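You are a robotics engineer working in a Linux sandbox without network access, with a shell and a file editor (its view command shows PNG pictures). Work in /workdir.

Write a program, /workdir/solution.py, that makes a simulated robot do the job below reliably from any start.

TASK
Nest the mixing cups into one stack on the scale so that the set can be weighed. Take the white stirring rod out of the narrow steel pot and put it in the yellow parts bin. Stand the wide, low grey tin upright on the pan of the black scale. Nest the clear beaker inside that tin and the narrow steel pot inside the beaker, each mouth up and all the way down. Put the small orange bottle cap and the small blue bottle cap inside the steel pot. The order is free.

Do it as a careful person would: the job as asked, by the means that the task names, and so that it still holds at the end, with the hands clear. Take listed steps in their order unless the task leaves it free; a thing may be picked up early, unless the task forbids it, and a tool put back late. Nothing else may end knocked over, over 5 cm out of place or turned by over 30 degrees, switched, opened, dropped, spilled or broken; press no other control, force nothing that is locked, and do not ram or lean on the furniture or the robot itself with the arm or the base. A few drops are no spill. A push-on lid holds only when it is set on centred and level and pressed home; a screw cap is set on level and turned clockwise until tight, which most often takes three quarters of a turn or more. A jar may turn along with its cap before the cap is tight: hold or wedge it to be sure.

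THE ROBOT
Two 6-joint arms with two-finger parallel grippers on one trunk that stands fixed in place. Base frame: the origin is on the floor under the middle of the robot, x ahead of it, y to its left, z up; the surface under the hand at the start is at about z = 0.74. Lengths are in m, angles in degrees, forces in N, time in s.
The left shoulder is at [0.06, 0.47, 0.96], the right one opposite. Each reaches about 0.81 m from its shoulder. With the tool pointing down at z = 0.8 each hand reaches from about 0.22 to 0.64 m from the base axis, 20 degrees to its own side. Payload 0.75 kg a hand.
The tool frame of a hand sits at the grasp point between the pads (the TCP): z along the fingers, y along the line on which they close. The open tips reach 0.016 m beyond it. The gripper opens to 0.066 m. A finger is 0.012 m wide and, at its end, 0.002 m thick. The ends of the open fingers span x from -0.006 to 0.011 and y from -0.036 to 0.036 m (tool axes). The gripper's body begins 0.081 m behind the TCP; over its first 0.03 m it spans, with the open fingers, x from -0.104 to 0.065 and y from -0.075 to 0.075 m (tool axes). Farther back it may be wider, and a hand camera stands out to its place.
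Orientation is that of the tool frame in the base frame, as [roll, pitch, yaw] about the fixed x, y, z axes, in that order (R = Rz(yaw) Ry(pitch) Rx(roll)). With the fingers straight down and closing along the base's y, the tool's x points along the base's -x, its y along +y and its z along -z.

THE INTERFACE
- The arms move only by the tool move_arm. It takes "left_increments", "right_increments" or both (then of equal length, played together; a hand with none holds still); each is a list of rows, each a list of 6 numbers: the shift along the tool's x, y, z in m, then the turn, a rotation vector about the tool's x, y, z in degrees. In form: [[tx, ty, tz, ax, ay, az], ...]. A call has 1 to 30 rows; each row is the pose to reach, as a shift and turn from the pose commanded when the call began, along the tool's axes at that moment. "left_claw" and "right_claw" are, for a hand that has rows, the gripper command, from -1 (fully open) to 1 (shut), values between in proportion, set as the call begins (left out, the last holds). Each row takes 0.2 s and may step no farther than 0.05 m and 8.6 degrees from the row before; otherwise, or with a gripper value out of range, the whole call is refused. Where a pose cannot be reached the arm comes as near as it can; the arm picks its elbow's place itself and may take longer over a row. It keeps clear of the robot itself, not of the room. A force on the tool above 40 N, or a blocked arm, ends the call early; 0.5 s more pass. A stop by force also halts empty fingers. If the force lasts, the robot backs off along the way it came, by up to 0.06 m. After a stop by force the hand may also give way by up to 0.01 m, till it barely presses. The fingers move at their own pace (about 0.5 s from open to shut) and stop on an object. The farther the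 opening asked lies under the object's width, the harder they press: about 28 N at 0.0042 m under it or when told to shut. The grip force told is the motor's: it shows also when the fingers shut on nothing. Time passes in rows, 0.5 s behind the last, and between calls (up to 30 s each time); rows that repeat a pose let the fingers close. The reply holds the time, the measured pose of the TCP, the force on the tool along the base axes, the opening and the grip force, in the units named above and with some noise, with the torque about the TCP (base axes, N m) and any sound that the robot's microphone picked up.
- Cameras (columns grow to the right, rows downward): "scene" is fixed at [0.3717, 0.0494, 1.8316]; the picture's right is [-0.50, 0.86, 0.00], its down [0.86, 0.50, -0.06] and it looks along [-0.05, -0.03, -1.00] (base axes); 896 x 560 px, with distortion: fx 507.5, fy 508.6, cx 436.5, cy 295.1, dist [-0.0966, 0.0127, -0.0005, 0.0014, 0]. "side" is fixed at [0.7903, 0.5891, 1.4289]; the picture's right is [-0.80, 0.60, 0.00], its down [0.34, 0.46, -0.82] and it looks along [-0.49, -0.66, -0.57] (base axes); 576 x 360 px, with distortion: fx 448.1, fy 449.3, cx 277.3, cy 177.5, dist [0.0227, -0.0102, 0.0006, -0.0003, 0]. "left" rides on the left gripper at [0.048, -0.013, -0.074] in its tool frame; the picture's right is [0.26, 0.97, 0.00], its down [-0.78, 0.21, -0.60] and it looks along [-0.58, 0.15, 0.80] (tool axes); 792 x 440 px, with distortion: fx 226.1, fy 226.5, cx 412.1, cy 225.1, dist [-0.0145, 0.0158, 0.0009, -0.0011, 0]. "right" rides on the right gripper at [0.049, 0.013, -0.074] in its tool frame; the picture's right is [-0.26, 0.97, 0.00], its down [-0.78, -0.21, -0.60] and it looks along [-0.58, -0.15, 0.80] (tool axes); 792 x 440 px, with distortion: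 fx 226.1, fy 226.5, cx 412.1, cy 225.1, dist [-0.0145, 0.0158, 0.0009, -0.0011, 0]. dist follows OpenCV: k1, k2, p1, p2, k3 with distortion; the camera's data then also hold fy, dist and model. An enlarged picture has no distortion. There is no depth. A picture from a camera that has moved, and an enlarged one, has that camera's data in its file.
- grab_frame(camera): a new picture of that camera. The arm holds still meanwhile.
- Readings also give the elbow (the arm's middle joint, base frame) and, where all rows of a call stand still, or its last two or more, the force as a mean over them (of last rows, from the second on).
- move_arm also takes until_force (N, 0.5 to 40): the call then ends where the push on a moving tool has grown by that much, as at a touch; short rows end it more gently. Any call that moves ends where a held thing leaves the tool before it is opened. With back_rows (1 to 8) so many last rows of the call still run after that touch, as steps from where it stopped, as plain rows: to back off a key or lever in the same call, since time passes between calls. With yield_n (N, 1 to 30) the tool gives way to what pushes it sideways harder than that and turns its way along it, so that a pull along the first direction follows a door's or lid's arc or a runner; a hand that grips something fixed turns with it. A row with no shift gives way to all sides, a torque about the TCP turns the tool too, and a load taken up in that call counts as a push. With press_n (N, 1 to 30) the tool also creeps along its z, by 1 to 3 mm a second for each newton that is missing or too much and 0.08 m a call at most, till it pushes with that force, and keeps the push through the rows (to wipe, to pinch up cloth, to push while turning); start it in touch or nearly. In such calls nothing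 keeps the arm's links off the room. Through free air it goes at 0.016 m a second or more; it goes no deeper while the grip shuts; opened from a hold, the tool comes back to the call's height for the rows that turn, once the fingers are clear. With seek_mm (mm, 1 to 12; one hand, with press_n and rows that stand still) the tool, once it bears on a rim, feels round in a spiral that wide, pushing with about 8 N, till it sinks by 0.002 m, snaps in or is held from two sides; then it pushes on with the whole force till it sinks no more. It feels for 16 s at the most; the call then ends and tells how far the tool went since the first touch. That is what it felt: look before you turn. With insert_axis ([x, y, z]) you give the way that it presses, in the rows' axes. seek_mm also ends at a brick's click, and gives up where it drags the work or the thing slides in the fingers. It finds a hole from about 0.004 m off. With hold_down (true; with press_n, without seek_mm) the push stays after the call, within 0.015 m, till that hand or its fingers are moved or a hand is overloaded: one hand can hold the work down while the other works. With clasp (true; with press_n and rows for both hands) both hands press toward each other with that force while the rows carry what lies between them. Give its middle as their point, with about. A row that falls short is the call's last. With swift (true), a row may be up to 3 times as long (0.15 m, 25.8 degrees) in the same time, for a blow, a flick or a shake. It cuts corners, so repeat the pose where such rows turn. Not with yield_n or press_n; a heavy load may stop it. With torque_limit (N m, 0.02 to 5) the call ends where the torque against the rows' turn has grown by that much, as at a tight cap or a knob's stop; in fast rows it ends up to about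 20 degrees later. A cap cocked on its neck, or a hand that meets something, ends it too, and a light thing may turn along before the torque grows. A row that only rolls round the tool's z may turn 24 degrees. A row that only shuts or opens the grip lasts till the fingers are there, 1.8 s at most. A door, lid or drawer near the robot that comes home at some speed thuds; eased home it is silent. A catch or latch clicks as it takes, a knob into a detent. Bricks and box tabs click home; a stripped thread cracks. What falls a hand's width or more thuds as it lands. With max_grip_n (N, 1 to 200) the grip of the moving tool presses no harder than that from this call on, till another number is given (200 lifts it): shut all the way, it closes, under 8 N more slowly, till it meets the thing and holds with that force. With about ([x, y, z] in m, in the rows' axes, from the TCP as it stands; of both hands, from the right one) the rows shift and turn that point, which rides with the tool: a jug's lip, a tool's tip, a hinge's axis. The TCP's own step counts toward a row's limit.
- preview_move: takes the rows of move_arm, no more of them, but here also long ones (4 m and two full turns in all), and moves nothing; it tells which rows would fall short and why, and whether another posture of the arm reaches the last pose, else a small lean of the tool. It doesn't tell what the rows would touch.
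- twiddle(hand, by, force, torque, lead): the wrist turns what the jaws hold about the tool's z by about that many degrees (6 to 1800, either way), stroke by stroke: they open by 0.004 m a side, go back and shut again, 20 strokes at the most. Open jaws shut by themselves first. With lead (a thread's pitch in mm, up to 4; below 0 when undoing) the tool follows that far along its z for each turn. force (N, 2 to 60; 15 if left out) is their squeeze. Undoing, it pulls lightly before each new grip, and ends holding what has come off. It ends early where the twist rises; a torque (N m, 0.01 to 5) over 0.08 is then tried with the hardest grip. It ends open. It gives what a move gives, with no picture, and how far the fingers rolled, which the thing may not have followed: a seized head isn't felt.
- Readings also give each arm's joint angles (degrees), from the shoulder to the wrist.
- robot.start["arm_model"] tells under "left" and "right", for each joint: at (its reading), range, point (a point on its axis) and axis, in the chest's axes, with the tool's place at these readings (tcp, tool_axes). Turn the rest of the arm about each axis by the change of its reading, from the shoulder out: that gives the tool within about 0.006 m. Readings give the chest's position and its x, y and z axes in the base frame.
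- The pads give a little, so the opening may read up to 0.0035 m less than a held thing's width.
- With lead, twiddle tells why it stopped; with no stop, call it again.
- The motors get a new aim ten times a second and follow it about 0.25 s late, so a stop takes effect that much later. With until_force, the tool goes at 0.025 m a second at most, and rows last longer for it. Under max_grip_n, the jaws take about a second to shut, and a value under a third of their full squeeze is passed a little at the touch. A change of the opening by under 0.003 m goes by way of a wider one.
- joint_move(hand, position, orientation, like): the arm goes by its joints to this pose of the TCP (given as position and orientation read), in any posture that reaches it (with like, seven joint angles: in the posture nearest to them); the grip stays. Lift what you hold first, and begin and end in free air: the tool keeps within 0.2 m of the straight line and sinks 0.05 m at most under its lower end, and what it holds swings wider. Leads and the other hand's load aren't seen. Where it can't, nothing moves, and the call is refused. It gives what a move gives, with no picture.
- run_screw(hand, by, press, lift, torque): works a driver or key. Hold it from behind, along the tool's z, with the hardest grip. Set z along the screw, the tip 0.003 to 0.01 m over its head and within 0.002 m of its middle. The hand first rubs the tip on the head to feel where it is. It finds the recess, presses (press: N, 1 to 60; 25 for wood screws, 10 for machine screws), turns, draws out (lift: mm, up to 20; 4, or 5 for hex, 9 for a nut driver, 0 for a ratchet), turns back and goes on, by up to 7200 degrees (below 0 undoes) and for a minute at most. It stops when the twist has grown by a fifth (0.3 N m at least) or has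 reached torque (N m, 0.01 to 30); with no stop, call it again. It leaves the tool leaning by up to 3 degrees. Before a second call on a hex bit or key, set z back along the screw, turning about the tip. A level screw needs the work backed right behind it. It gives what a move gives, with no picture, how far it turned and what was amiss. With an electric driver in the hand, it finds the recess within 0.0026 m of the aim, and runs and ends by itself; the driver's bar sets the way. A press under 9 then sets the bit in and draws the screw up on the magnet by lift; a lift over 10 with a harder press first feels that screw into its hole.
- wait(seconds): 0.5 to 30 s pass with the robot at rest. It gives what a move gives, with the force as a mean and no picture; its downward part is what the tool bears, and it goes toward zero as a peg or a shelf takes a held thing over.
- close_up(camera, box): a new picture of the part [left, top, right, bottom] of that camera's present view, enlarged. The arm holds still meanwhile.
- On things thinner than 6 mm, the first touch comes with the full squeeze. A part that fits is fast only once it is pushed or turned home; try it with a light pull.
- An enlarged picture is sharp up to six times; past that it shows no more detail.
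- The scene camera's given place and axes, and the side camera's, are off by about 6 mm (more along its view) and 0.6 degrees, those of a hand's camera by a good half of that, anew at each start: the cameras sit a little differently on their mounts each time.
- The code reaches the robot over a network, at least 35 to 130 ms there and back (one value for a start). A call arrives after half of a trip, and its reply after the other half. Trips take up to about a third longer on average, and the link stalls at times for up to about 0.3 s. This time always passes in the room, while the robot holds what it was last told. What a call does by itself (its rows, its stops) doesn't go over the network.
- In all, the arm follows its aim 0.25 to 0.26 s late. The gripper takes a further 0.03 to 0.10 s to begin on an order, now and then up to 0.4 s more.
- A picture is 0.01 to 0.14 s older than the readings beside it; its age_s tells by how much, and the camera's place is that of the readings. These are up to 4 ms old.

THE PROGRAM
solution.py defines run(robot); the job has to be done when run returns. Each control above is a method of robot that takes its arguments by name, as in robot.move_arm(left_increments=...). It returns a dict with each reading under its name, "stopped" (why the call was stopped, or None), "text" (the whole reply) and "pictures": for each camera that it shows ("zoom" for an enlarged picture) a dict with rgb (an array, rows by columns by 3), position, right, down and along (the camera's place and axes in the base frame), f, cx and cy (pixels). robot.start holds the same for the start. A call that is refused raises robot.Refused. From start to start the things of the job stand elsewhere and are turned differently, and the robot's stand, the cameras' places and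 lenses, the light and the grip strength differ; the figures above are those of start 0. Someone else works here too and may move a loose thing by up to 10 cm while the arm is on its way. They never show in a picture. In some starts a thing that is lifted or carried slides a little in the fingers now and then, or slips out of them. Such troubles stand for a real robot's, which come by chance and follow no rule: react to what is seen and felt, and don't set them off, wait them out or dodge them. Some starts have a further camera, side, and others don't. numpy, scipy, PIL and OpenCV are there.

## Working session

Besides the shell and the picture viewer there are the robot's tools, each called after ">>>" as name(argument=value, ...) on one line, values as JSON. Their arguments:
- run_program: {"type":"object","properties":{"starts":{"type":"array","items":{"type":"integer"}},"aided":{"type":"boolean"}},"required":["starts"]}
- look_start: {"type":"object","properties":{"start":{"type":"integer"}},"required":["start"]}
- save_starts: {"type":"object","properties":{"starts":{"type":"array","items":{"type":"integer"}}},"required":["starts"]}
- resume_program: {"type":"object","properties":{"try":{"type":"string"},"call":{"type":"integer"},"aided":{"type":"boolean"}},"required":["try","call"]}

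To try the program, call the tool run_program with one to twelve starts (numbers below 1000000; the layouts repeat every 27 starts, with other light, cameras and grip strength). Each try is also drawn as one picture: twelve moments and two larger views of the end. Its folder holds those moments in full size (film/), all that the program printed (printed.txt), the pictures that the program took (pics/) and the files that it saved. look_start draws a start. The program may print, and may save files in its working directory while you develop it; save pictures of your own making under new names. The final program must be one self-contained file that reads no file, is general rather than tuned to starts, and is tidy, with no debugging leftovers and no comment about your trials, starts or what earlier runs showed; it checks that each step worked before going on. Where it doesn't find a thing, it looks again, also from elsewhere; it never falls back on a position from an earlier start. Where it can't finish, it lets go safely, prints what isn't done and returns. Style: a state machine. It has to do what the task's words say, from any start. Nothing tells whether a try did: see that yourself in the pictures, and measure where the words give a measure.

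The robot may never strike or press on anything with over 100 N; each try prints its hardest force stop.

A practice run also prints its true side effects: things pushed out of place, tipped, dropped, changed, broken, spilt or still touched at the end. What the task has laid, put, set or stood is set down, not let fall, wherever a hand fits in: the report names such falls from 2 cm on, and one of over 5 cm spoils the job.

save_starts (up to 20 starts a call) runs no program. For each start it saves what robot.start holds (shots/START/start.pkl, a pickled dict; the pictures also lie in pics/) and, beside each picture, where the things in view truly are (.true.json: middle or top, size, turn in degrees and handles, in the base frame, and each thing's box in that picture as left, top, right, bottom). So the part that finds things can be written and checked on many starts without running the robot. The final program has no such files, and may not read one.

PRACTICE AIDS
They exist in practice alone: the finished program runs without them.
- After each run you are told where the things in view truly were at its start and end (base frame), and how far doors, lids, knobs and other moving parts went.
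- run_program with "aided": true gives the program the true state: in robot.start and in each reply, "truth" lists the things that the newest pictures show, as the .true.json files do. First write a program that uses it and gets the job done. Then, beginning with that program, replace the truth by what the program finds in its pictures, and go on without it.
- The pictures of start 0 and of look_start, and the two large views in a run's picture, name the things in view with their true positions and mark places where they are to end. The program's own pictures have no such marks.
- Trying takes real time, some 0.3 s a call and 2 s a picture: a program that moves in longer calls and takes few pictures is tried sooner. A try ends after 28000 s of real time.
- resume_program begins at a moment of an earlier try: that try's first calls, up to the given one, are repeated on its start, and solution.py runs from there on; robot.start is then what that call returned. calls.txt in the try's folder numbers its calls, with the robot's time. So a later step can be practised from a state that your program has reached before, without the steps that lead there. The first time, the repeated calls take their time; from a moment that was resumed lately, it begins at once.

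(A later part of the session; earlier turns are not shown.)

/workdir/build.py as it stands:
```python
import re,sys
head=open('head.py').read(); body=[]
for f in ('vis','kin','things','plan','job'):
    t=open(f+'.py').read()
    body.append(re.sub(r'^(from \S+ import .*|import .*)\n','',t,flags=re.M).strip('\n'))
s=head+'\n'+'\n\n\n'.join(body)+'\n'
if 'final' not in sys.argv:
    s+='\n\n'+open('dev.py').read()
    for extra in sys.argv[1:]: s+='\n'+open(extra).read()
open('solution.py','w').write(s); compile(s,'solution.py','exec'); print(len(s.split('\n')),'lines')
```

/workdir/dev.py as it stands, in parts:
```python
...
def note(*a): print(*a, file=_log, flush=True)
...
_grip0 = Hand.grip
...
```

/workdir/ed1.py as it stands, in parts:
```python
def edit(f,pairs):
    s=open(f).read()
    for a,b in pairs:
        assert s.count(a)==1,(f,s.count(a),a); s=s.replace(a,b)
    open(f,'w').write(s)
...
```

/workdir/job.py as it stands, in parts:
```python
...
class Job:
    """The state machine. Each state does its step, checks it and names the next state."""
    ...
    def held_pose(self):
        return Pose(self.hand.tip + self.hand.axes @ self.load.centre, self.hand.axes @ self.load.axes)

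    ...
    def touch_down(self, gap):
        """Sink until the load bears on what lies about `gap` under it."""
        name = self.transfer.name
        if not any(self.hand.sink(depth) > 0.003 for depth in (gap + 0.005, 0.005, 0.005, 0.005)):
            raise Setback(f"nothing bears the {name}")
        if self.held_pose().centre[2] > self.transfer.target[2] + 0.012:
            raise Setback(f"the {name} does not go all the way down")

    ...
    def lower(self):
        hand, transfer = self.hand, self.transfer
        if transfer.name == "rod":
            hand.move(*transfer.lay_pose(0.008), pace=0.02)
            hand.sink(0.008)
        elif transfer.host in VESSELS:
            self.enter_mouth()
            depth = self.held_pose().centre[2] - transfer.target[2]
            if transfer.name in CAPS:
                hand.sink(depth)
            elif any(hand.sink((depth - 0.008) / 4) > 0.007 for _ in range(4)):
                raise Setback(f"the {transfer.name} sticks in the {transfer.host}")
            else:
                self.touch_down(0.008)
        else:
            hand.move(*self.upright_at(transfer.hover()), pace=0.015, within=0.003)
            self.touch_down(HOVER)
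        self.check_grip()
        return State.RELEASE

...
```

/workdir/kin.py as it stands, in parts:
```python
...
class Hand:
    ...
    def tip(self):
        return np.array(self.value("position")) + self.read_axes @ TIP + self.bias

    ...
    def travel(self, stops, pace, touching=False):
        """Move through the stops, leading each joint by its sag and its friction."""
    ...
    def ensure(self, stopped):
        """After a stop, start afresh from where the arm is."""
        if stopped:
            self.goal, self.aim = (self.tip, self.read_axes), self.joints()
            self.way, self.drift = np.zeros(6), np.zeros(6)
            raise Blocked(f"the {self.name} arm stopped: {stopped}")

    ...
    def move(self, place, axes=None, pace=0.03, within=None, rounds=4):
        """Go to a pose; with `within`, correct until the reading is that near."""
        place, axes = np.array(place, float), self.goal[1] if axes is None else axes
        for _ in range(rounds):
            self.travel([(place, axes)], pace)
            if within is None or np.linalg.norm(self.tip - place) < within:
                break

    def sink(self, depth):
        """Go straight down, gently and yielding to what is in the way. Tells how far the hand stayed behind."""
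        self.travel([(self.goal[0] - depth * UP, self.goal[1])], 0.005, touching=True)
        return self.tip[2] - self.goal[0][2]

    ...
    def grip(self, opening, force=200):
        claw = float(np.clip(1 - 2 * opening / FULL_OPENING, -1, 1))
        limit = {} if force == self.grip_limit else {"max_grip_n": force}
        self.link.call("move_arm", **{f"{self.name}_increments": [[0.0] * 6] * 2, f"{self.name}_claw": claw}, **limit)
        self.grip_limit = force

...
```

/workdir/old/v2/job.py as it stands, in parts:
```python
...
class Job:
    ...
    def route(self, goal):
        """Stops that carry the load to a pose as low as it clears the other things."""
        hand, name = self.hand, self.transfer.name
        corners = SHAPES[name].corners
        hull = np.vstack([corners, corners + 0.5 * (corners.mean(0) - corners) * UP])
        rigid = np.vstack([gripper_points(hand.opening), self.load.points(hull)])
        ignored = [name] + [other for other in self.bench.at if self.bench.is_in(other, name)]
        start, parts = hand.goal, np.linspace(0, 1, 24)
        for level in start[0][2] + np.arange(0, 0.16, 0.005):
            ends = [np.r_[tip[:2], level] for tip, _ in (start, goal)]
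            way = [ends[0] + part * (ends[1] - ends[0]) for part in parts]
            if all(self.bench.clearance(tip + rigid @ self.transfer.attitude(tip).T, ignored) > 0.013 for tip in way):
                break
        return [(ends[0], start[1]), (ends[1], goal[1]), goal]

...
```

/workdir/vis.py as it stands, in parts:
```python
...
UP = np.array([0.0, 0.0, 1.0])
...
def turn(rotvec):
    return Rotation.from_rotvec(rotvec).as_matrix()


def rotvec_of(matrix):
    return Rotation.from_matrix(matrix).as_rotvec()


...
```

```bash
cd /workdir && cat things.py
```

```text
from kin import *
BENCH = 0.74
AREA = np.array([[0.19, -0.52], [0.68, 0.44]])
WARMTH = (0.5, 0.2, -0.7)
VESSELS = ("tin", "beaker", "pot")
CAPS = ("blue cap", "orange cap")
HOST = {"rod": "bin", "tin": "scale", "beaker": "tin", "blue cap": "pot", "orange cap": "pot", "pot": "beaker"}


def scale_wire():
    """The scale's top and its display, from the middle of its pan."""
    parts = []
    for quarter, (x, y) in enumerate([(0.074, 0.067), (-0.11, 0.067), (-0.11, -0.067), (0.074, -0.067)]):
        parts.append(arc(0.018, 0, quarter * np.pi / 2, (quarter + 1) * np.pi / 2, 4) + [x, y, 0, 0, 0, 0, 0])
    parts += [segment((-0.11, y, 0), (0.074, y, 0), 22) for y in (-0.085, 0.085)]
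    parts += [segment((x, -0.067, 0), (x, 0.067, 0), 16) for x in (-0.128, 0.092)]
    parts += [segment((x, -0.03, 0), (x, 0.03, 0), 8) for x in (-0.118, -0.092)]
    parts += [segment((-0.118, y, 0), (-0.092, y, 0), 4) for y in (-0.03, 0.03)]
    return Wire(parts, 0.085)


SHAPES = {
    "scale": scale_wire(),
    "bin": Block(np.vstack([box_corners((-0.116, 0.116), (-0.075, 0.075), [0]),
                            box_corners((-0.112, 0.112), (-0.069, 0.069), [-0.125])]), 0.1, WARMTH),
    "rod": Block(box_corners((-0.079, 0.079), (-0.006, 0.006), (-0.0025, 0.0025)), 0.03),
    "tin": Cylinder([(0.045, -0.0005), (0.043, 0)], (0.044, 0.04), 0.06, 0.7, floor=(0.037, -0.057)),
    "beaker": Cylinder([(0.0355, -0.0003), (0.034, -0.0004)], (0.0348, 0.0348), 0.095, 0.2),
    "pot": Cylinder([(0.032, 0), (0.029, 0)], (0.032, 0.03), 0.08, 0.7),
    **{cap: Cylinder([(0.018, -0.0005)], (0.018, 0.018), 0.016, 1.0, WARMTH) for cap in CAPS},
}
GLASS = Cylinder(SHAPES["beaker"].rings, SHAPES["beaker"].radii, SHAPES["beaker"].height, 1.0)  # the beaker, backed by the pot
HEIGHT = {"scale": 0.018, "bin": 0.125, "rod": 0.0025, **{name: SHAPES[name].height for name in VESSELS + CAPS}}
FLOOR_DEPTH = {"scale": 0.0, "bin": 0.121, "tin": 0.056, "beaker": 0.091, "pot": 0.076}
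ROD_LEAN = math.radians(30)
# The tapered pot's rim over the beaker's: where it gets snug, and where it is all the way down.
SNUG_RISE, HOME_RISE = 0.02, HEIGHT["pot"] - FLOOR_DEPTH["beaker"]
STACKING = ("scale", "bin") + VESSELS + CAPS + ("rod",)


def nest(rise):
    return Nest(SHAPES["beaker"], SHAPES["pot"], rise)


def level_grid(low, high, step, z):
    x, y = np.meshgrid(np.arange(low[0], high[0], step), np.arange(low[1], high[1], step), indexing="ij")
    return np.stack([x, y, np.full_like(x, z)], -1)


def bench_white(view):
    """The colour of the bare bench in a picture."""
    pixels = view.project(level_grid((0.3, -0.4), (0.65, 0.4), 0.005, BENCH))
    colours = view.sample(view.rgb, pixels)[view.shows(pixels)].astype(float)
    colours = colours[np.ptp(colours, axis=1) <= np.percentile(np.ptp(colours, axis=1), 80)]
    return np.median(colours[colours.sum(1) >= np.percentile(colours.sum(1), 40)], 0)


def colour_mask(view, name, white):
    """Where a picture has the colour of the bin or of a cap."""
    red, green, blue = cv2.split(cv2.GaussianBlur(np.float32(view.rgb / white), (0, 0), 0.8))
    warmth = (red - blue) / (red + green + blue + 0.15)
    hue = (green - blue) / np.where(np.abs(red - blue) > 1e-3, red - blue, 1e-3)
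    if name == "blue cap":
        return warmth < -0.07
    return (warmth > 0.1) & (hue > 0.35) & ((hue > 0.655) if name == "bin" else (hue < 0.67))


def blobs(view, mask, z):
    """The patches of a mask that lie over the work area, largest first: their places on a level and their areas."""
    _, _, stats, middles = cv2.connectedComponentsWithStats(np.uint8(mask & (view.hidden == 0)))
    found = []
    for index in 1 + np.argsort(-stats[1:, cv2.CC_STAT_AREA])[:60]:
        place = view.on_level(middles[index], z)
        if (AREA[0] < place[:2]).all() and (place[:2] < AREA[1]).all() and view.depth(place) > 0:
            found.append((place, stats[index, cv2.CC_STAT_AREA] * view.pixel_size(place) ** 2))
    return found


def candidates(view, shape, z, attitudes, count, low=AREA[0], high=AREA[1]):
    """The likeliest poses of a shape whose origin lies on a level, by a coarse sweep over part of the bench."""
    step = shape.size / 12
    shrink = 2 ** int(np.clip(round(math.log2(step / abs(view.pixel_size(np.r_[(low + high) / 2, z])))), 0, 3))
    tile = level_grid((-0.08, -0.08), (0.08, 0.08), step, 0).reshape(-1, 3)
    places, scores, turned = [], [], []
    for middle in level_grid(low + 0.08, high + 0.07, 0.16, z).reshape(-1, 3):
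        for axes in attitudes if view.depth(middle) > 0.05 else ():
            score = sweep(view, shape, Pose(middle, axes), np.c_[tile, 0 * tile], shrink)
            best = best_apart(tile, score, 3, 0.4 * shape.size)
            places += list(middle + tile[best])
            scores += list(score[best])
            turned += [axes] * len(best)
    facing = np.array([axes[:, 0] + axes[:, 2] for axes in turned]) * 0.4 * shape.size
    return [Pose(places[i], turned[i])
            for i in best_apart(np.c_[places, facing], np.array(scores), count, 0.5 * shape.size)]


def whiteness(view, white, points):
    """How bright a picture is at some points of space, as a share of the bench's brightness."""
    return (view.sample(view.rgb, view.project(points)) / white).min(-1)


def leaning_rod(pot, azimuth):
    """The pose of the rod as it rests across the pot; its x axis points to its upper end."""
    axes = about_up(azimuth) @ turn([0, ROD_LEAN - np.pi / 2, 0]) @ turn([np.pi / 2, 0, 0])
    return Pose(pot.centre + about_up(azimuth) @ [0.019, 0, -0.004], axes)


def lying_stripes(view, z, count):
    """The likeliest poses of the rod lying on a level: bright stripes of its width and length."""
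    step, middle = 0.002, np.r_[AREA.mean(0), z]
    grid = level_grid((-0.52, -0.52), (0.52, 0.52), step, 0)
    tone = np.log(view.rgb[..., 2] + np.float32(8))
    found = []
    for angle in np.radians(np.arange(0, 180, 3)):
        places = middle + grid @ about_up(angle).T
        pixels = view.project(places)
        strip = cv2.blur(view.sample(tone, pixels), (2, 9))
        ridge = strip - np.maximum(np.roll(strip, 5, 1), np.roll(strip, -5, 1))
        ridge *= view.shows(pixels) & ((AREA[0] < places[..., :2]) & (places[..., :2] < AREA[1])).all(-1)
        ridge = np.clip(ridge, -0.05, 0.25)
        body = np.sort([np.roll(ridge, k, 0) for k in range(-32, 33, 8)], 0)[:5].mean(0)
        body -= np.maximum(np.maximum(np.roll(ridge, 48, 0), np.roll(ridge, -48, 0)), 0)
        best = np.unravel_index(body.argmax(), body.shape)
        found.append(Pose(places[best], about_up(angle)))
        found[-1].score = body[best]
    return [found[i] for i in best_apart(np.array([pose.centre for pose in found]),
                                         np.array([pose.score for pose in found]), count, 0.03)]


class Bench:
    """What is known of the things: a pose for each one that was last seen, in the scene camera's frame."""

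    def __init__(self):
        self.at = {}
        self.potted = set()
        self.rise, self.seated = SNUG_RISE, False
        self.ground = np.empty((0, 2), np.float32)

    def local(self, name, points):
        return (points - self.at[name].centre) @ self.at[name].axes

    def beyond(self, name, points):
        """How far points lie outside the ground plan of a thing."""
        shape, local = SHAPES[name], self.local(name, points)[..., :2]
        if isinstance(shape, Cylinder):
            return np.linalg.norm(local, axis=-1) - shape.radius
        out = np.maximum(shape.corners[:, :2].min(0) - local, local - shape.corners[:, :2].max(0))
        return np.linalg.norm(np.maximum(out, 0), axis=-1) + np.minimum(out.max(-1), 0)

    def clearance(self, points, ignored):
        """The least distance from some points to the things; below zero inside one."""
        least = 1.0
        for name, pose in self.at.items():
            if name in ignored:
                continue
            if name == "rod":
                local = self.local(name, points)
                gaps = np.hypot(np.maximum(np.abs(local[:, 0]) - 0.08, 0), np.linalg.norm(local[:, 1:], axis=1)) - 0.006
            else:
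                side, above = self.beyond(name, points), points[:, 2] - pose.centre[2]
                gaps = np.hypot(np.maximum(side, 0), np.maximum(above, 0)) + np.minimum(np.maximum(side, above), 0)
            least = min(least, gaps.min())
        return least

    def skyline(self, points, ignored):
        """For each point, the height of the tallest thing that lies under it or close beside."""
        def cells(places):
            return np.clip((places[..., :2] - AREA[0]) / 0.002 + 50, 0, 599).astype(np.int32)

        relief = np.full((600, 600), BENCH, np.float32)
        hulls = [pose.points(SHAPES[name].corners) for name, pose in self.at.items() if name not in ignored]
        for hull in sorted(hulls, key=lambda corners: corners[:, 2].max()):
            cv2.fillConvexPoly(relief, cv2.convexHull(cells(hull)), float(hull[:, 2].max()))
        column, row = np.moveaxis(cells(points), -1, 0)
        return cv2.dilate(relief, cv2.getStructuringElement(cv2.MORPH_ELLIPSE, (17, 17)))[row, column]

    def outside(self, points, near_side=True):
        """How far points lie outside the part of the bench that the things have stood on.

        Past its near side the bench may end; past its other sides something tall may stand.
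        """
        sides = np.roll(self.ground, -1, 0) - self.ground
        normals = unit(np.c_[sides[:, 1], -sides[:, 0]])
        return ((points[..., None, :2] - self.ground) * normals).sum(-1)[..., near_side | (normals[:, 0] > -0.7)].max(-1)

    def carrier(self, name, place):
        """The innermost thing that a thing at this place stands on or in, if any."""
        under = [other for other in STACKING[:STACKING.index(name)]
                 if other in FLOOR_DEPTH and other in self.at and self.beyond(other, place) < -0.005]
        return under[-1] if under else None

    def with_contents(self, name):
        """A thing and all that it carries."""
        return [name] + [other for other in STACKING[STACKING.index(name) + 1:]
                         if other in self.at and self.beyond(name, self.at[other].centre) < -0.005]

    def relocate(self, name, top):
        shift = top - self.at[name].centre
        for other in self.with_contents(name):
            self.at[other] = Pose(self.at[other].centre + shift, self.at[other].axes)

    def rest_height(self, name, place):
        """The height of a thing's origin when it rests at this place."""
        under = self.carrier(name, place)
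        if (name, under) == ("pot", "beaker"):
            return self.at[under].centre[2] + self.rise
        return HEIGHT[name] + (self.at[under].centre[2] - FLOOR_DEPTH[under] if under else BENCH)

    def settle(self, view, name, pose):
        """Keep a found pose, slid along the line of sight to where the thing can rest."""
        pixel = view.project(pose.centre)
        place = view.on_level(pixel, BENCH + HEIGHT[name])
        self.at[name] = Pose(view.on_level(pixel, self.rest_height(name, place)), pose.axes)
        plan = np.float32(self.at[name].points(SHAPES[name].corners)[:, :2])
        self.ground = cv2.convexHull(np.vstack([self.ground, plan]))[:, 0]

    def is_in(self, name, host):
        return name in self.at and host in self.at and self.carrier(name, self.at[name].centre) == host

    def is_done(self, name):
        if not self.is_in(name, HOST[name]):
            return False
        if name == "tin":
            return np.abs(self.local("scale", self.at[name].centre)[:2]).max() < 0.028
        return name != "pot" or self.seated

    def mouth(self, name):
        """The height of a thing's top, or of the top of the vessel around it if that is higher."""
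        around = self.carrier(name, self.at[name].centre)
        return max(self.at[other].centre[2] for other in (name, around) if other)

    def is_nest(self, name):
        return name == "beaker" and self.is_in("pot", "beaker")

    def shape(self, name):
        return nest(self.rise) if self.is_nest(name) else SHAPES[name]

    def fit(self, view, name, shift, lean):
        """Find a thing near its known pose; of a pot that is not yet seated, measure the rise as well."""
        known = self.at[name]
        if not self.is_nest(name) or self.seated:
            return locate(view, self.shape(name), known, shift, lean)
        fits = [(locate(view, nest(rise), known, shift, lean), rise) for rise in np.arange(HOME_RISE, SNUG_RISE + 0.008, 0.004)]
        for coarse, near in sorted(fits, key=lambda fit: fit[0].score)[-2:]:
            fits += [(polish(view, nest(near + step), Pose(coarse.centre - part * step * coarse.axis, coarse.axes), known, shift, lean),
                      near + step) for step in np.arange(-3, 3.1, 0.5) * 0.001 for part in (0, 1)]
        found, rise = max(fits, key=lambda fit: fit[0].score)
        if found.support > 0.5:
            self.rise = max(rise, HOME_RISE)
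        return found

    def missing(self):
        return [name for name in SHAPES if name not in self.at]

    @staticmethod
    def around(shape, pose, margin):
        """Points that frame a thing for an enlarged picture."""
        corners = pose.points(shape.corners)
        return np.vstack([corners + margin * step for step in np.vstack([np.eye(3), -np.eye(3)])])

    def confirm(self, view, name):
        """Look for the scale or the bin near its known pose."""
        found = locate(view, SHAPES[name], self.at[name], [0.02, 0.02, 0.005], yaw=6)
        if found.support > 0.55 and found.seen > 0.25:
            self.settle(view, name, found)
            return True
        return False

    def has_moved(self, view, name):
        """Whether what a picture shows of the scale or the bin belies its known pose."""
        known = self.at[name]
        found = locate(view, SHAPES[name], known, [0.02, 0.02, 0.005], yaw=6)
        shift = view.on_level(view.project(found.centre), known.centre[2]) - known.centre
        return found.seen > 0.1 and (found.support < 0.45 or np.linalg.norm(shift) > 0.012)

    def survey(self, camera, afresh):
        """Find things with a camera, which gives a picture, enlarged to some points if asked.

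        With `afresh` every known place is doubted; otherwise only the missing things are looked for.
        """
        view = camera()
        white = bench_white(view)
        before = dict(self.at) if afresh else {}
        for name, find in (("scale", self.find_scale), ("bin", self.find_bin)):
            if name in before and not self.confirm(view, name):
                del self.at[name]
            if name not in self.at:
                find(view, white)
        for name in VESSELS + CAPS + ("rod",) if afresh else ():
            self.at.pop(name, None)
        self.find_vessels(camera, view, before)
        for name in CAPS:
            if name not in self.at:
                self.find_cap(camera, view, white, name)
        for find in (self.find_rod_in_bin, self.find_rod_in_pot, self.find_lying_rod):
            if "rod" not in self.at:
                find(camera, view, white)
        if "pot" in self.at and "beaker" in self.at and not self.is_in("pot", "beaker"):
            self.rise, self.seated = SNUG_RISE, False

    def find_scale(self, view, _):
        shape, turns = SHAPES["scale"], [about_up(angle) for angle in np.radians(np.arange(-40, 41, 8))]
        found = best_of(locate(view, shape, pose, [0.008, 0.008, 0.008], yaw=6)
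                        for pose in candidates(view, shape, BENCH + HEIGHT["scale"], turns, 3))
        if found.support > 0.55 and found.seen > 0.5:
            self.settle(view, "scale", found)

    def find_bin(self, view, white):
        shape, turns = SHAPES["bin"], [about_up(angle) for angle in np.radians(np.arange(0, 180, 8))]
        top = BENCH + HEIGHT["bin"]
        found = best_of(locate(view, shape, pose, [0.01, 0.01, 0.004], yaw=6)
                        for place, area in blobs(view, colour_mask(view, "bin", white), top - 0.05)[:1] if area > 0.008
                        for pose in candidates(view, shape, top, turns, 2, place[:2] - 0.08, place[:2] + 0.07))
        if found and found.support > 0.5:
            self.settle(view, "bin", found)

    def fit_upright(self, view, name, place):
        """The best fit of an upright thing that is seen near a place."""
        pixel = view.project(place)
        guess = Pose(view.on_level(pixel, self.rest_height(name, place)))
        return locate(view, SHAPES[name], guess, [0.012, 0.012, 0.02])

    def find_vessels(self, camera, view, before):
        """Each one where it was, then anywhere on the bench, then in or around one of the others."""
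        def try_at(place, names, least):
            zoom = camera(self.around(SHAPES["tin"], Pose(place), 0.025))
            fits = {name: self.fit_upright(zoom, name, place) for name in names}
            name = max(fits, key=lambda key: fits[key].score)
            if fits[name].score > least:
                self.settle(zoom, name, fits[name])

        def lacking():
            return [name for name in VESSELS if name not in self.at]

        for name in lacking():
            if name in before:
                try_at(before[name].centre, [name], 0.55)
        tried = []
        for name in lacking():
            for guess in candidates(view, SHAPES[name], BENCH + HEIGHT[name], [np.eye(3)], 6) if name in lacking() else ():
                taken = any(self.beyond(other, guess.centre) < 0 for other in VESSELS if other in self.at)
                if name in lacking() and not taken and all(np.linalg.norm(guess.centre[:2] - p) > 0.008 for p in tried):
                    tried.append(guess.centre[:2])
                    try_at(guess.centre, lacking(), 0.6)
        for name in lacking():
            for other in reversed(VESSELS):
                if other in self.at and name not in self.at:
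                    try_at(self.at[other].centre, [name], 0.7)
        for name in VESSELS:
            if name in self.at:
                self.settle(view, name, self.at[name])

    def find_cap(self, camera, view, white, name):
        """In the open, or else in the pot, where it need be seen only once."""
        patches = blobs(view, colour_mask(view, name, white), BENCH + HEIGHT[name])
        sized = sorted((abs(math.log(area / 0.0011)), index) for index, (_, area) in enumerate(patches))
        for place in [patches[index][0] for misfit, index in sized[:3] if misfit < 1.2]:
            if self.carrier(name, place) != "pot":
                zoom = camera(self.around(SHAPES[name], Pose(place), 0.025))
                found = self.fit_upright(zoom, name, place)
                if found.support > 0.55 and coloured_part(zoom, name, white, found, 0.015) > 0.7:
                    self.potted.discard(name)
                    return self.settle(zoom, name, found)
        if "pot" in self.at and name not in self.potted:
            self.peer_into_pot(camera(self.around(SHAPES["pot"], self.at["pot"], 0.01)), white, name)
        if "pot" in self.at and name in self.potted:
            self.put_on_floor(name, "pot")

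    def peer_into_pot(self, view, white, name):
        if coloured_part(view, name, white, self.at["pot"], 0.025) > 0.05:
            self.potted.add(name)

    def put_on_floor(self, name, host):
        self.at[name] = Pose(self.at[host].centre - (FLOOR_DEPTH[host] - HEIGHT[name]) * UP, self.at[host].axes)

    def find_rod_in_bin(self, camera, _, white):
        """A long pale streak on the yellow floor."""
        if "bin" in self.at:
            zoom, inside = camera(self.around(SHAPES["bin"], self.at["bin"], 0)), self.at["bin"]
            floor = inside.points(level_grid((-0.105, -0.062), (0.105, 0.062), 0.001, -FLOOR_DEPTH["bin"]))
            pixels = zoom.project(floor)
            shown = zoom.shows(pixels) & (self.beyond("bin", zoom.on_level(pixels, inside.centre[2])) < -0.012)
            red, _, blue = cv2.split(cv2.blur(np.float32(zoom.sample(zoom.rgb, pixels) / white), (2, 2)))
            paleness = (blue + 0.02) / (red + 0.02)
            pale = shown & (paleness > np.median(paleness[shown]) + 0.2) if shown.any() else shown
            for streak in cv2.findContours(np.uint8(pale), cv2.RETR_EXTERNAL, cv2.CHAIN_APPROX_NONE)[0]:
                width, length = sorted(cv2.minAreaRect(streak)[1])
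                if length > 50 and 2 < width < 20:
                    self.put_on_floor("rod", "bin")

    def find_rod_in_pot(self, camera, _, white):
        """Leaning across the pot with its white end up."""
        shape = SHAPES["rod"]
        if "pot" in self.at:
            zoom = camera(self.around(SHAPES["pot"], self.at["pot"], 0.05))
            rests = [leaning_rod(self.at["pot"], azimuth) for azimuth in np.radians(np.arange(0, 360, 3))]
            fits = [refine(zoom, shape, rest, rest, np.repeat([0.002, 0.03], 3), [3, 2.5, 2, 1.5, 1.5]) for rest in rests]
            end = segment((0.066, 0, 0), (0.079, 0, 0), 6)[:, :3]
            found = best_of(fit for fit in fits if whiteness(zoom, white, fit.points(end)).max() > 1.0)
            if found and found.score > 0.45:
                self.at["rod"] = found

    def find_lying_rod(self, camera, view, white):
        """Flat or on its edge: a white bar that is paler than what lies beside it and beyond both its ends."""
        shape = SHAPES["rod"]
        lines = [segment((first, y, 0), (last, y, 0), 20)[:, :3] for first, last, y in (
            (-0.07, 0.07, 0), (0.087, 0.1, 0), (-0.087, -0.1, 0), (-0.07, 0.07, 0.012), (-0.07, 0.07, -0.012))]
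        for guess in lying_stripes(view, BENCH + 0.008, 6):
            zoom = camera(self.around(shape, guess, 0.025))
            found = best_of(locate(zoom, shape, Pose(guess.centre, guess.axes @ turn([roll, 0, 0])), [0.012, 0.012, 0.015], yaw=4)
                            for roll in (0, np.pi / 2))
            flat = Pose(found.centre, about_up(math.atan2(found.axes[1, 0], found.axes[0, 0])))
            on, *off = [np.median(whiteness(zoom, white, flat.points(line))) for line in lines]
            if found.support > 0.5 and on > max(0.9, 1.05 * max(off)):
                self.settle(zoom, "rod", flat)
                return


def coloured_part(view, name, white, pose, radius):
    """The share of a disc about a pose that has the colour of a thing."""
    disc = np.vstack([arc(radius * part, 0, 0, 2 * np.pi, int(40 * part))[:, :3] for part in (0.2, 0.4, 0.6, 0.8, 1)])
    pixels = view.project(pose.points(disc))
    shown = view.shows(pixels)
    return view.sample(np.float32(colour_mask(view, name, white)), pixels)[shown].sum() / max(shown.sum(), 1)
```

```bash
cd /workdir && ls runs | sed 's/_start/:/' | tr '\n' ' '; echo; grep -il "slip\|left the\|leaves the\|lost" runs/*/log.txt runs/*/printed.txt runs/*/calls.txt 2>/dev/null | head -20; ls runs/037_start167 | grep -v "^L" 
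```

```text
003:0 004:0 005:1 006:2 007:1 008:1 009:1 009:2 009:3 010:1 010:16 011:0 011:16 011:5 012:11 012:13 012:16 012:20 012:25 012:31 012:38 012:9 013:11 013:13 013:20 013:25 013:31 013:9 014:5 015:5 016:5 017:5 018:5 019:5 020:5 021:5 022:5 023:5 024:9 025:5 026:5 027:5 028:5 029:54 029:55 029:57 029:59 029:61 029:63 030:81 030:90 031:108 031:109 031:111 031:113 031:116 031:120 031:123 031:127 032:111 033:111 034:135 034:137 034:141 034:142 034:145 034:149 034:150 034:152 034:153 034:156 034:157 034:160 035:166 035:168 035:169 035:172 035:173 035:176 035:177 035:180 035:181 035:183 035:185 035:186 036:0 036:1 036:165 036:167 036:169 036:170 036:174 036:178 036:179 036:184 036:188 036:81 037:167 037:179 037:184 037:190 037:192 037:196 037:199 037:210 037:211 037:215 
runs/030_start81/log.txt
runs/033_start111/log.txt
runs/034_start145/log.txt
runs/034_start152/log.txt
runs/034_start153/log.txt
runs/034_start156/log.txt
runs/010_start1/printed.txt
runs/011_start0/printed.txt
runs/030_start81/printed.txt
runs/033_start111/printed.txt
runs/034_start153/printed.txt
runs/034_start156/printed.txt
calls.txt
film
film.png
log.txt
pics
printed.txt
solution.py
start.pkl
```

```bash
cd /workdir && for d in runs/03[0-7]_*; do p=$(grep -v "^Done" $d/printed.txt | head -6 | tr '\n' '|' | cut -c1-260); [ -n "$p" ] && echo "$d $p"; done
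```

```text
runs/030_start81 carry: the right arm stopped: stopped in row 12 (right hand): the held thing left the tool; the commanded pose is now the measured one|Not done: the blue cap is not in or on the pot; the orange cap is not in or on the pot; the pot is not in or on the beaker.|
runs/030_start90 lower: the left arm stopped: fell short|press: the beaker is not where it was seen|
runs/031_start111 seat: the pot is not all the way down|
runs/031_start120 seat: the pot is not all the way down|
runs/033_start111 begin t 468.7 w 0.0203 Fg 0.0 tip [403.2  28.6 834. ] F [0.3, -1.0, 4.2]|   truth [0.376, 0.0, 0.787] 170.0 0 [0.374, 0.0, 0.788]|shut t 471.4 w 0.0035 Fg 5.5 tip [402.8  29.3 831.8] F [-0.8, -0.8, 3.6]|   wait t 472.5 w 0.0035 Fg 5.2 tip [402.8  29.3 831.8] F
runs/034_start137 approach: the beaker is not where it was seen|
runs/034_start150 lower: the pot sticks in the beaker|press: the right arm stopped: stopped in row 3 (right hand): the force on the tool passed its limit at 40 N (the readings are from after the stop); the commanded pose is now the measured one|press: the right arm stopped: sto
runs/034_start153 seat: the right arm stopped: stopped in row 1 (right hand): the held thing left the tool; the commanded pose is now the measured one|Not done: the beaker is not in or on the tin; the blue cap is not in or on the pot; the orange cap is not in or on the pot; the
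runs/034_start156 seat: the left arm stopped: stopped in row 3 (left hand): the held thing left the tool; the commanded pose is now the measured one|
runs/034_start157 approach: the tin is not where it was seen|
runs/035_start169 lower: the pot does not go into the beaker|
runs/035_start186 approach: the tin is not where it was seen|
runs/036_start1 carry: the right arm stopped: fell short|recover: the right arm does not reach [ 0.3 -0.2  0.8]|recover: the right arm does not reach [ 0.3 -0.2  0.8]|
runs/036_start167 Not done: the blue cap is not in its place (pot); the orange cap is not in its place (pot); the pot is not in its place (beaker).|
runs/036_start169 approach: the beaker is not where it was seen|
runs/036_start179 press: the pot does not slide down the beaker|press: the pot does not slide down the beaker|press: the pot does not slide down the beaker|press: the pot does not slide down the beaker|press: the pot does not slide down the beaker|press: the pot does not slide 
runs/036_start184 Not done: the blue cap is not in its place (pot); the orange cap is not in its place (pot); the pot is not in its place (beaker).|
runs/037_start190 approach: the beaker is not where it was seen|
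runs/037_start199 approach: the tin is not where it was seen|
runs/037_start210 approach: the tin is not where it was seen|
runs/037_start211 approach: the tin is not where it was seen|
```

```bash
cd /workdir && for r in 030_start81 034_start145 034_start152; do echo "== $r"; grep -n -i -B6 -A4 "left the\|slip" runs/$r/log.txt | cut -c1-260 | head -40; done; echo; grep -n "left the tool" runs/01[01]_*/printed.txt | cut -c1-250
```

```text
== 030_start81
205-GRASP #205 t=239 w 0.0300 tip [295.1 132.3 834.9] bias [ 1.5 -1.4  0.7] skew [ 0.2 -0.8  0.1]
206-   shut #207 w 0.0030 Fg 24.9 tip [-27.3  14.7 -12. ]
207-   L140 #209 measure_load pot off [-1.2  0.7  0.9] lean [1.3 1. ] sup 0.76 seen 0.49
208-  load [ -2.3 -29.5 -11.4] lean [1.6 1.1] w 0.003
209-CARRY #209 t=243 w 0.0030 tip [295.  131.9 817.9] bias [ 1.5 -1.4  0.7] skew [ 0.2 -0.8  0.1]
210-  !! stretch 0.511 F [-9.5, -16.6, -2.9] tip [337.7  38.8 929.3] goal [ 509.9 -326.7  914. ]
211:  !! #210 stopped in row 12 (right hand): the held thing left the tool; the commanded pose is now the measured one | right joints allow a turn about the tool's z of: [170.0, -170.0] heard: thud stopped in row 12 (right hand): the held thing left the tool; 
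212:  XX Blocked the right arm stopped: stopped in row 12 (right hand): the held thing left the tool; the commanded pose is now the measured one
213-RECOVER #210 t=246 w 0.0000 tip [337.7  38.8 929.3] bias [ 1.5 -1.4  0.7] skew [ 0.2 -0.8  0.1]
214-SURVEY #214 t=255
215-   L141 #215 confirm scale off [-0.7 -1.3 -4.3] lean [-0. -0.] sup 0.74 seen 1.00
216-   L142 #215 confirm bin off [0.5 0.2 2.2] lean [-0.  0.] sup 0.61 seen 1.00
== 034_start145
269-   gauge -7.5 off [-0.1 -0.7  0.8] sup 0.95 
270-   shut #327 w 0.0026 Fg 5.7 tip [29.5 15.8  0.1]
271-   shut #329 w 0.0026 Fg 5.3 tip [29.9 15.2  0.2]
272-   shut #331 w 0.0026 Fg 5.4 tip [29.9 14.6  0.3]
273-   shut #333 w 0.0026 Fg 5.5 tip [30.2 14.1  0.6]
274-  !! stretch 0.523 F [-3.0, 5.7, -1.7] tip [339.4  -2.9 836.4] goal [337.8  -1.3 836. ]
275:  !! #335 stopped in row 2 (left hand): the held thing left the tool; the commanded pose is now the measured one | left joints allow a turn about the tool's z of: [170.0, -170.0] stopped in row 2 (left hand): the held thing left the tool; the commanded pos
276-   sink #337 1.5 lag 2.0 side [ 0.2 -0.2] F [0.7, -1.9, 1.8] w 0.0199 
277-   sink #340 1.5 lag 3.3 side [ 0.1 -0.2] F [0.8, -0.1, 2.1] w 0.0199 
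278-   sink #343 1.5 lag 4.5 side [ 0.6 -1.1] F [4.6, -8.1, 6.3] w 0.0199 
279-   sink #346 1.5 lag 6.6 side [ 0.8 -1.6] F [2.4, -3.9, 4.9] w 0.0199 
== 034_start152
249-   L129 #264 fit Nest off [ 0.1 -0.9 -0.9] lean [0.4 0.1] sup 0.73 seen 0.77
250-   L130 #264 fit Nest off [ 0.1 -1.1 -1.5] lean [ 0.4 -0.1] sup 0.74 seen 0.76
251-   L131 #264 fit Nest off [-0.5 -0.6  0.5] lean [0.1 0.1] sup 0.72 seen 0.73
252-   gauge -6.5 off [-0.5 -0.8 -0.1] sup 0.95 
253-   mv [1.8 0.8 0.3] [-1.1  1.  -1.3] [ 0.8 -1.7  1.6] [-0.3 -0.7  0. ] q [-0.  56.2 -0. ]
254-  !! stretch 0.516 F [4.5, -6.0, 1.0] tip [358.4  17.7 837.1] goal [359.   18.1 836. ]
255:  !! #269 stopped in row 2 (left hand): the held thing left the tool; the commanded pose is now the measured one | left joints allow a turn about the tool's z of: [170.0, -170.0] stopped in row 2 (left hand): the held thing left the tool; the commanded pos
256-   sink #271 1.5 lag -11.1 side [-1.9  2.2] F [2.1, -2.7, 6.1] w 0.0201 
257-   shut #272 w 0.0068 Fg 5.5 tip [ 24.3  20.  -13.6]
258-   sink #274 -2.0 lag -7.8 side [ 2.1 -1.6] F [8.2, -13.0, -4.8] w 0.0198 
259-   shut #275 w 0.0056 Fg 3.6 tip [26.3 18.2 -4.4]

runs/010_start1/printed.txt:23:  !! stopped in row 8 (right hand): the held thing left the tool; the commanded pose is now the measured one | right joints allow a turn about the tool's z of: [170.0, -170.0] stopped in row 8 (right hand): the held thi
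runs/010_start1/printed.txt:24:carry stopped in row 8 (right hand): the held thing left the tool; the commanded pose is now the measured one
runs/011_start0/printed.txt:86:  !! stopped in row 10 (right hand): the held thing left the tool; the commanded pose is now the measured one | right joints allow a turn about the tool's z of: [170.0, -170.0] heard: thud stopped in row 10 (right hand)
```

```bash
cd /workdir && python - <<'E'
import re,glob
# load drift between grasp and align for each vessel transfer
for d in sorted(glob.glob('runs/03[4-7]_*')):
    cur=None; L=[]; out=[]
    for l in open(d+'/log.txt'):
        m=re.match(r"  ==> \('(.*?)', '(.).*host (\S+)",l)
        if m: cur=m[1]+'>'+m[3]; L=[]
        m=re.match(r"  load \[(.*?)\] lean \[(.*?)\] w (\S+)",l)
        if m:
            L.append(([float(x) for x in m[1].split()],[float(x) for x in m[2].split()],float(m[3])))
            if len(L)==2:
                dd=sum((a-b)**2 for a,b in zip(L[0][0],L[1][0]))**.5
                if dd>1.5: out.append('%s %.1f %s->%s'%(cur,dd,L[0][0],L[1][0]))
    if out: print(d[5:],out)
E
```

```text
034_start142 ['beaker>None 3.0 [-1.2, -33.8, -17.0]->[-1.6, -34.2, -14.1]']
035_start166 ['beaker>None 1.9 [-3.7, -34.2, -14.4]->[-3.6, -35.0, -12.7]']
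035_start173 ['beaker>None 1.8 [-2.9, -34.3, -15.6]->[-2.8, -34.3, -17.4]']
035_start176 ['tin>scale 2.1 [-5.8, -41.7, -17.1]->[-4.4, -42.3, -15.7]']
035_start181 ['beaker>None 2.8 [-5.1, -33.9, -16.4]->[-5.1, -33.8, -19.2]']
035_start183 ['beaker>None 4.6 [-4.2, -32.8, -20.1]->[-3.3, -31.9, -15.7]', 'beaker>tin 5.8 [-7.7, 31.1, -23.0]->[-8.4, 33.6, -17.8]']
036_start0 ['beaker>None 1.8 [-2.5, -33.3, -16.3]->[-2.5, -34.0, -14.6]']
036_start1 ['beaker>tin 2.3 [-6.2, 31.9, -23.1]->[-5.6, 32.5, -21.0]']
036_start165 ['tin>scale 1.7 [-4.5, -42.0, -16.7]->[-4.5, -42.6, -15.1]', 'beaker>None 3.5 [-5.7, -33.0, -19.9]->[-6.3, -33.3, -16.5]']
036_start169 ['beaker>None 1.6 [-2.5, -34.0, -17.4]->[-3.0, -33.8, -15.9]']
036_start174 ['beaker>None 1.8 [-1.0, -32.7, -20.2]->[-1.1, -33.4, -18.5]']
036_start179 ['beaker>tin 4.6 [-5.8, -34.4, -23.6]->[-6.5, -36.8, -19.7]']
037_start179 ['beaker>tin 3.8 [-6.6, -31.4, -23.5]->[-6.7, -33.2, -20.2]']
037_start184 ['beaker>None 1.6 [-0.9, -32.4, -19.3]->[-1.0, -33.5, -18.1]']
037_start196 ['beaker>tin 2.2 [-8.0, 31.9, -22.3]->[-7.5, 30.5, -23.9]']
037_start199 ['beaker>None 3.9 [-3.9, -34.0, -15.2]->[-2.4, -32.8, -11.8]']
037_start211 ['beaker>None 2.6 [-0.9, -32.9, -17.8]->[-0.7, -33.3, -15.2]']
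```

```bash
cd /workdir && cat ed1.py && python - <<'E'
from ed1 import *
edit('job.py',[
('''        name = self.transfer.name
        if not any(self.hand.sink(depth) > 0.003 for depth in (gap + 0.005, 0.005, 0.005, 0.005)):
''','''        hand, name = self.hand, self.transfer.name
        behind = np.clip(hand.tip[2] - hand.goal[0][2], 0, 0.006)
        if not any(hand.sink(depth) > behind + 0.003 for depth in (gap + 0.005, 0.005, 0.005, 0.005)):
'''),
('hand.sink((depth - 0.008) / 4) > 0.007','hand.sink((depth - 0.008) / 4) > 0.009'),
])
E
cat > e_slip.py <<'E'
_rng = np.random.default_rng(); _slipped = set()
_ct0 = Job.carry_through
def _ct(self, stops):
    t = self.transfer; key = (t.name, t.host)
    if _sys._getframe(1).f_code.co_name == 'carry' and key not in _slipped:
        _slipped.add(key)
        if _rng.random() < (0.8 if t.name == 'rod' else 0.45):
            h = self.hand; pts = [h.goal] + list(stops)
            L = np.cumsum([0] + [np.linalg.norm(b[0] - a[0]) for a, b in zip(pts, pts[1:])])
            s = _rng.uniform(0.05, 0.35 if t.name == 'rod' else 0.8) * L[-1]; i = int(np.searchsorted(L, s)); p = (s - L[i - 1]) / (L[i] - L[i - 1])
            a, b = pts[i - 1], pts[i]
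            cut = pts[1:i] + [(a[0] + p * (b[0] - a[0]), turn(p * rotvec_of(b[1] @ a[1].T)) @ a[1])]
            self.trail += [(tip - h.bias, axes) for tip, axes in stops]
            h.travel(cut, 0.02)
            note('  SLIP', key, 'at', self.held_pose().centre * 1000); print('SLIP', key, np.round(self.held_pose().centre * 1000))
            _grip0(h, t.grip.release + 0.006); h.move(h.tip + 0.012 * UP); _grip0(h, 0)
            h.ensure('test slip')
    return _ct0(self, stops)
Job.carry_through = _ct
E
python build.py e_slip.py
```

```text
def edit(f,pairs):
    s=open(f).read()
    for a,b in pairs:
        assert s.count(a)==1,(f,s.count(a),a); s=s.replace(a,b)
    open(f,'w').write(s)
def between(f,a,b,new):
    s=open(f).read(); i=s.index(a); j=s.index(b,i) if b else len(s); open(f,'w').write(s[:i]+new+s[j:])
2027 lines
```

```bash
cd /workdir && echo 0.45 > slip.txt && sed -i "s/else 0.45)/else float(open('\/workdir\/slip.txt').read()))/" e_slip.py && python build.py e_slip.py
```

```text
2027 lines
```

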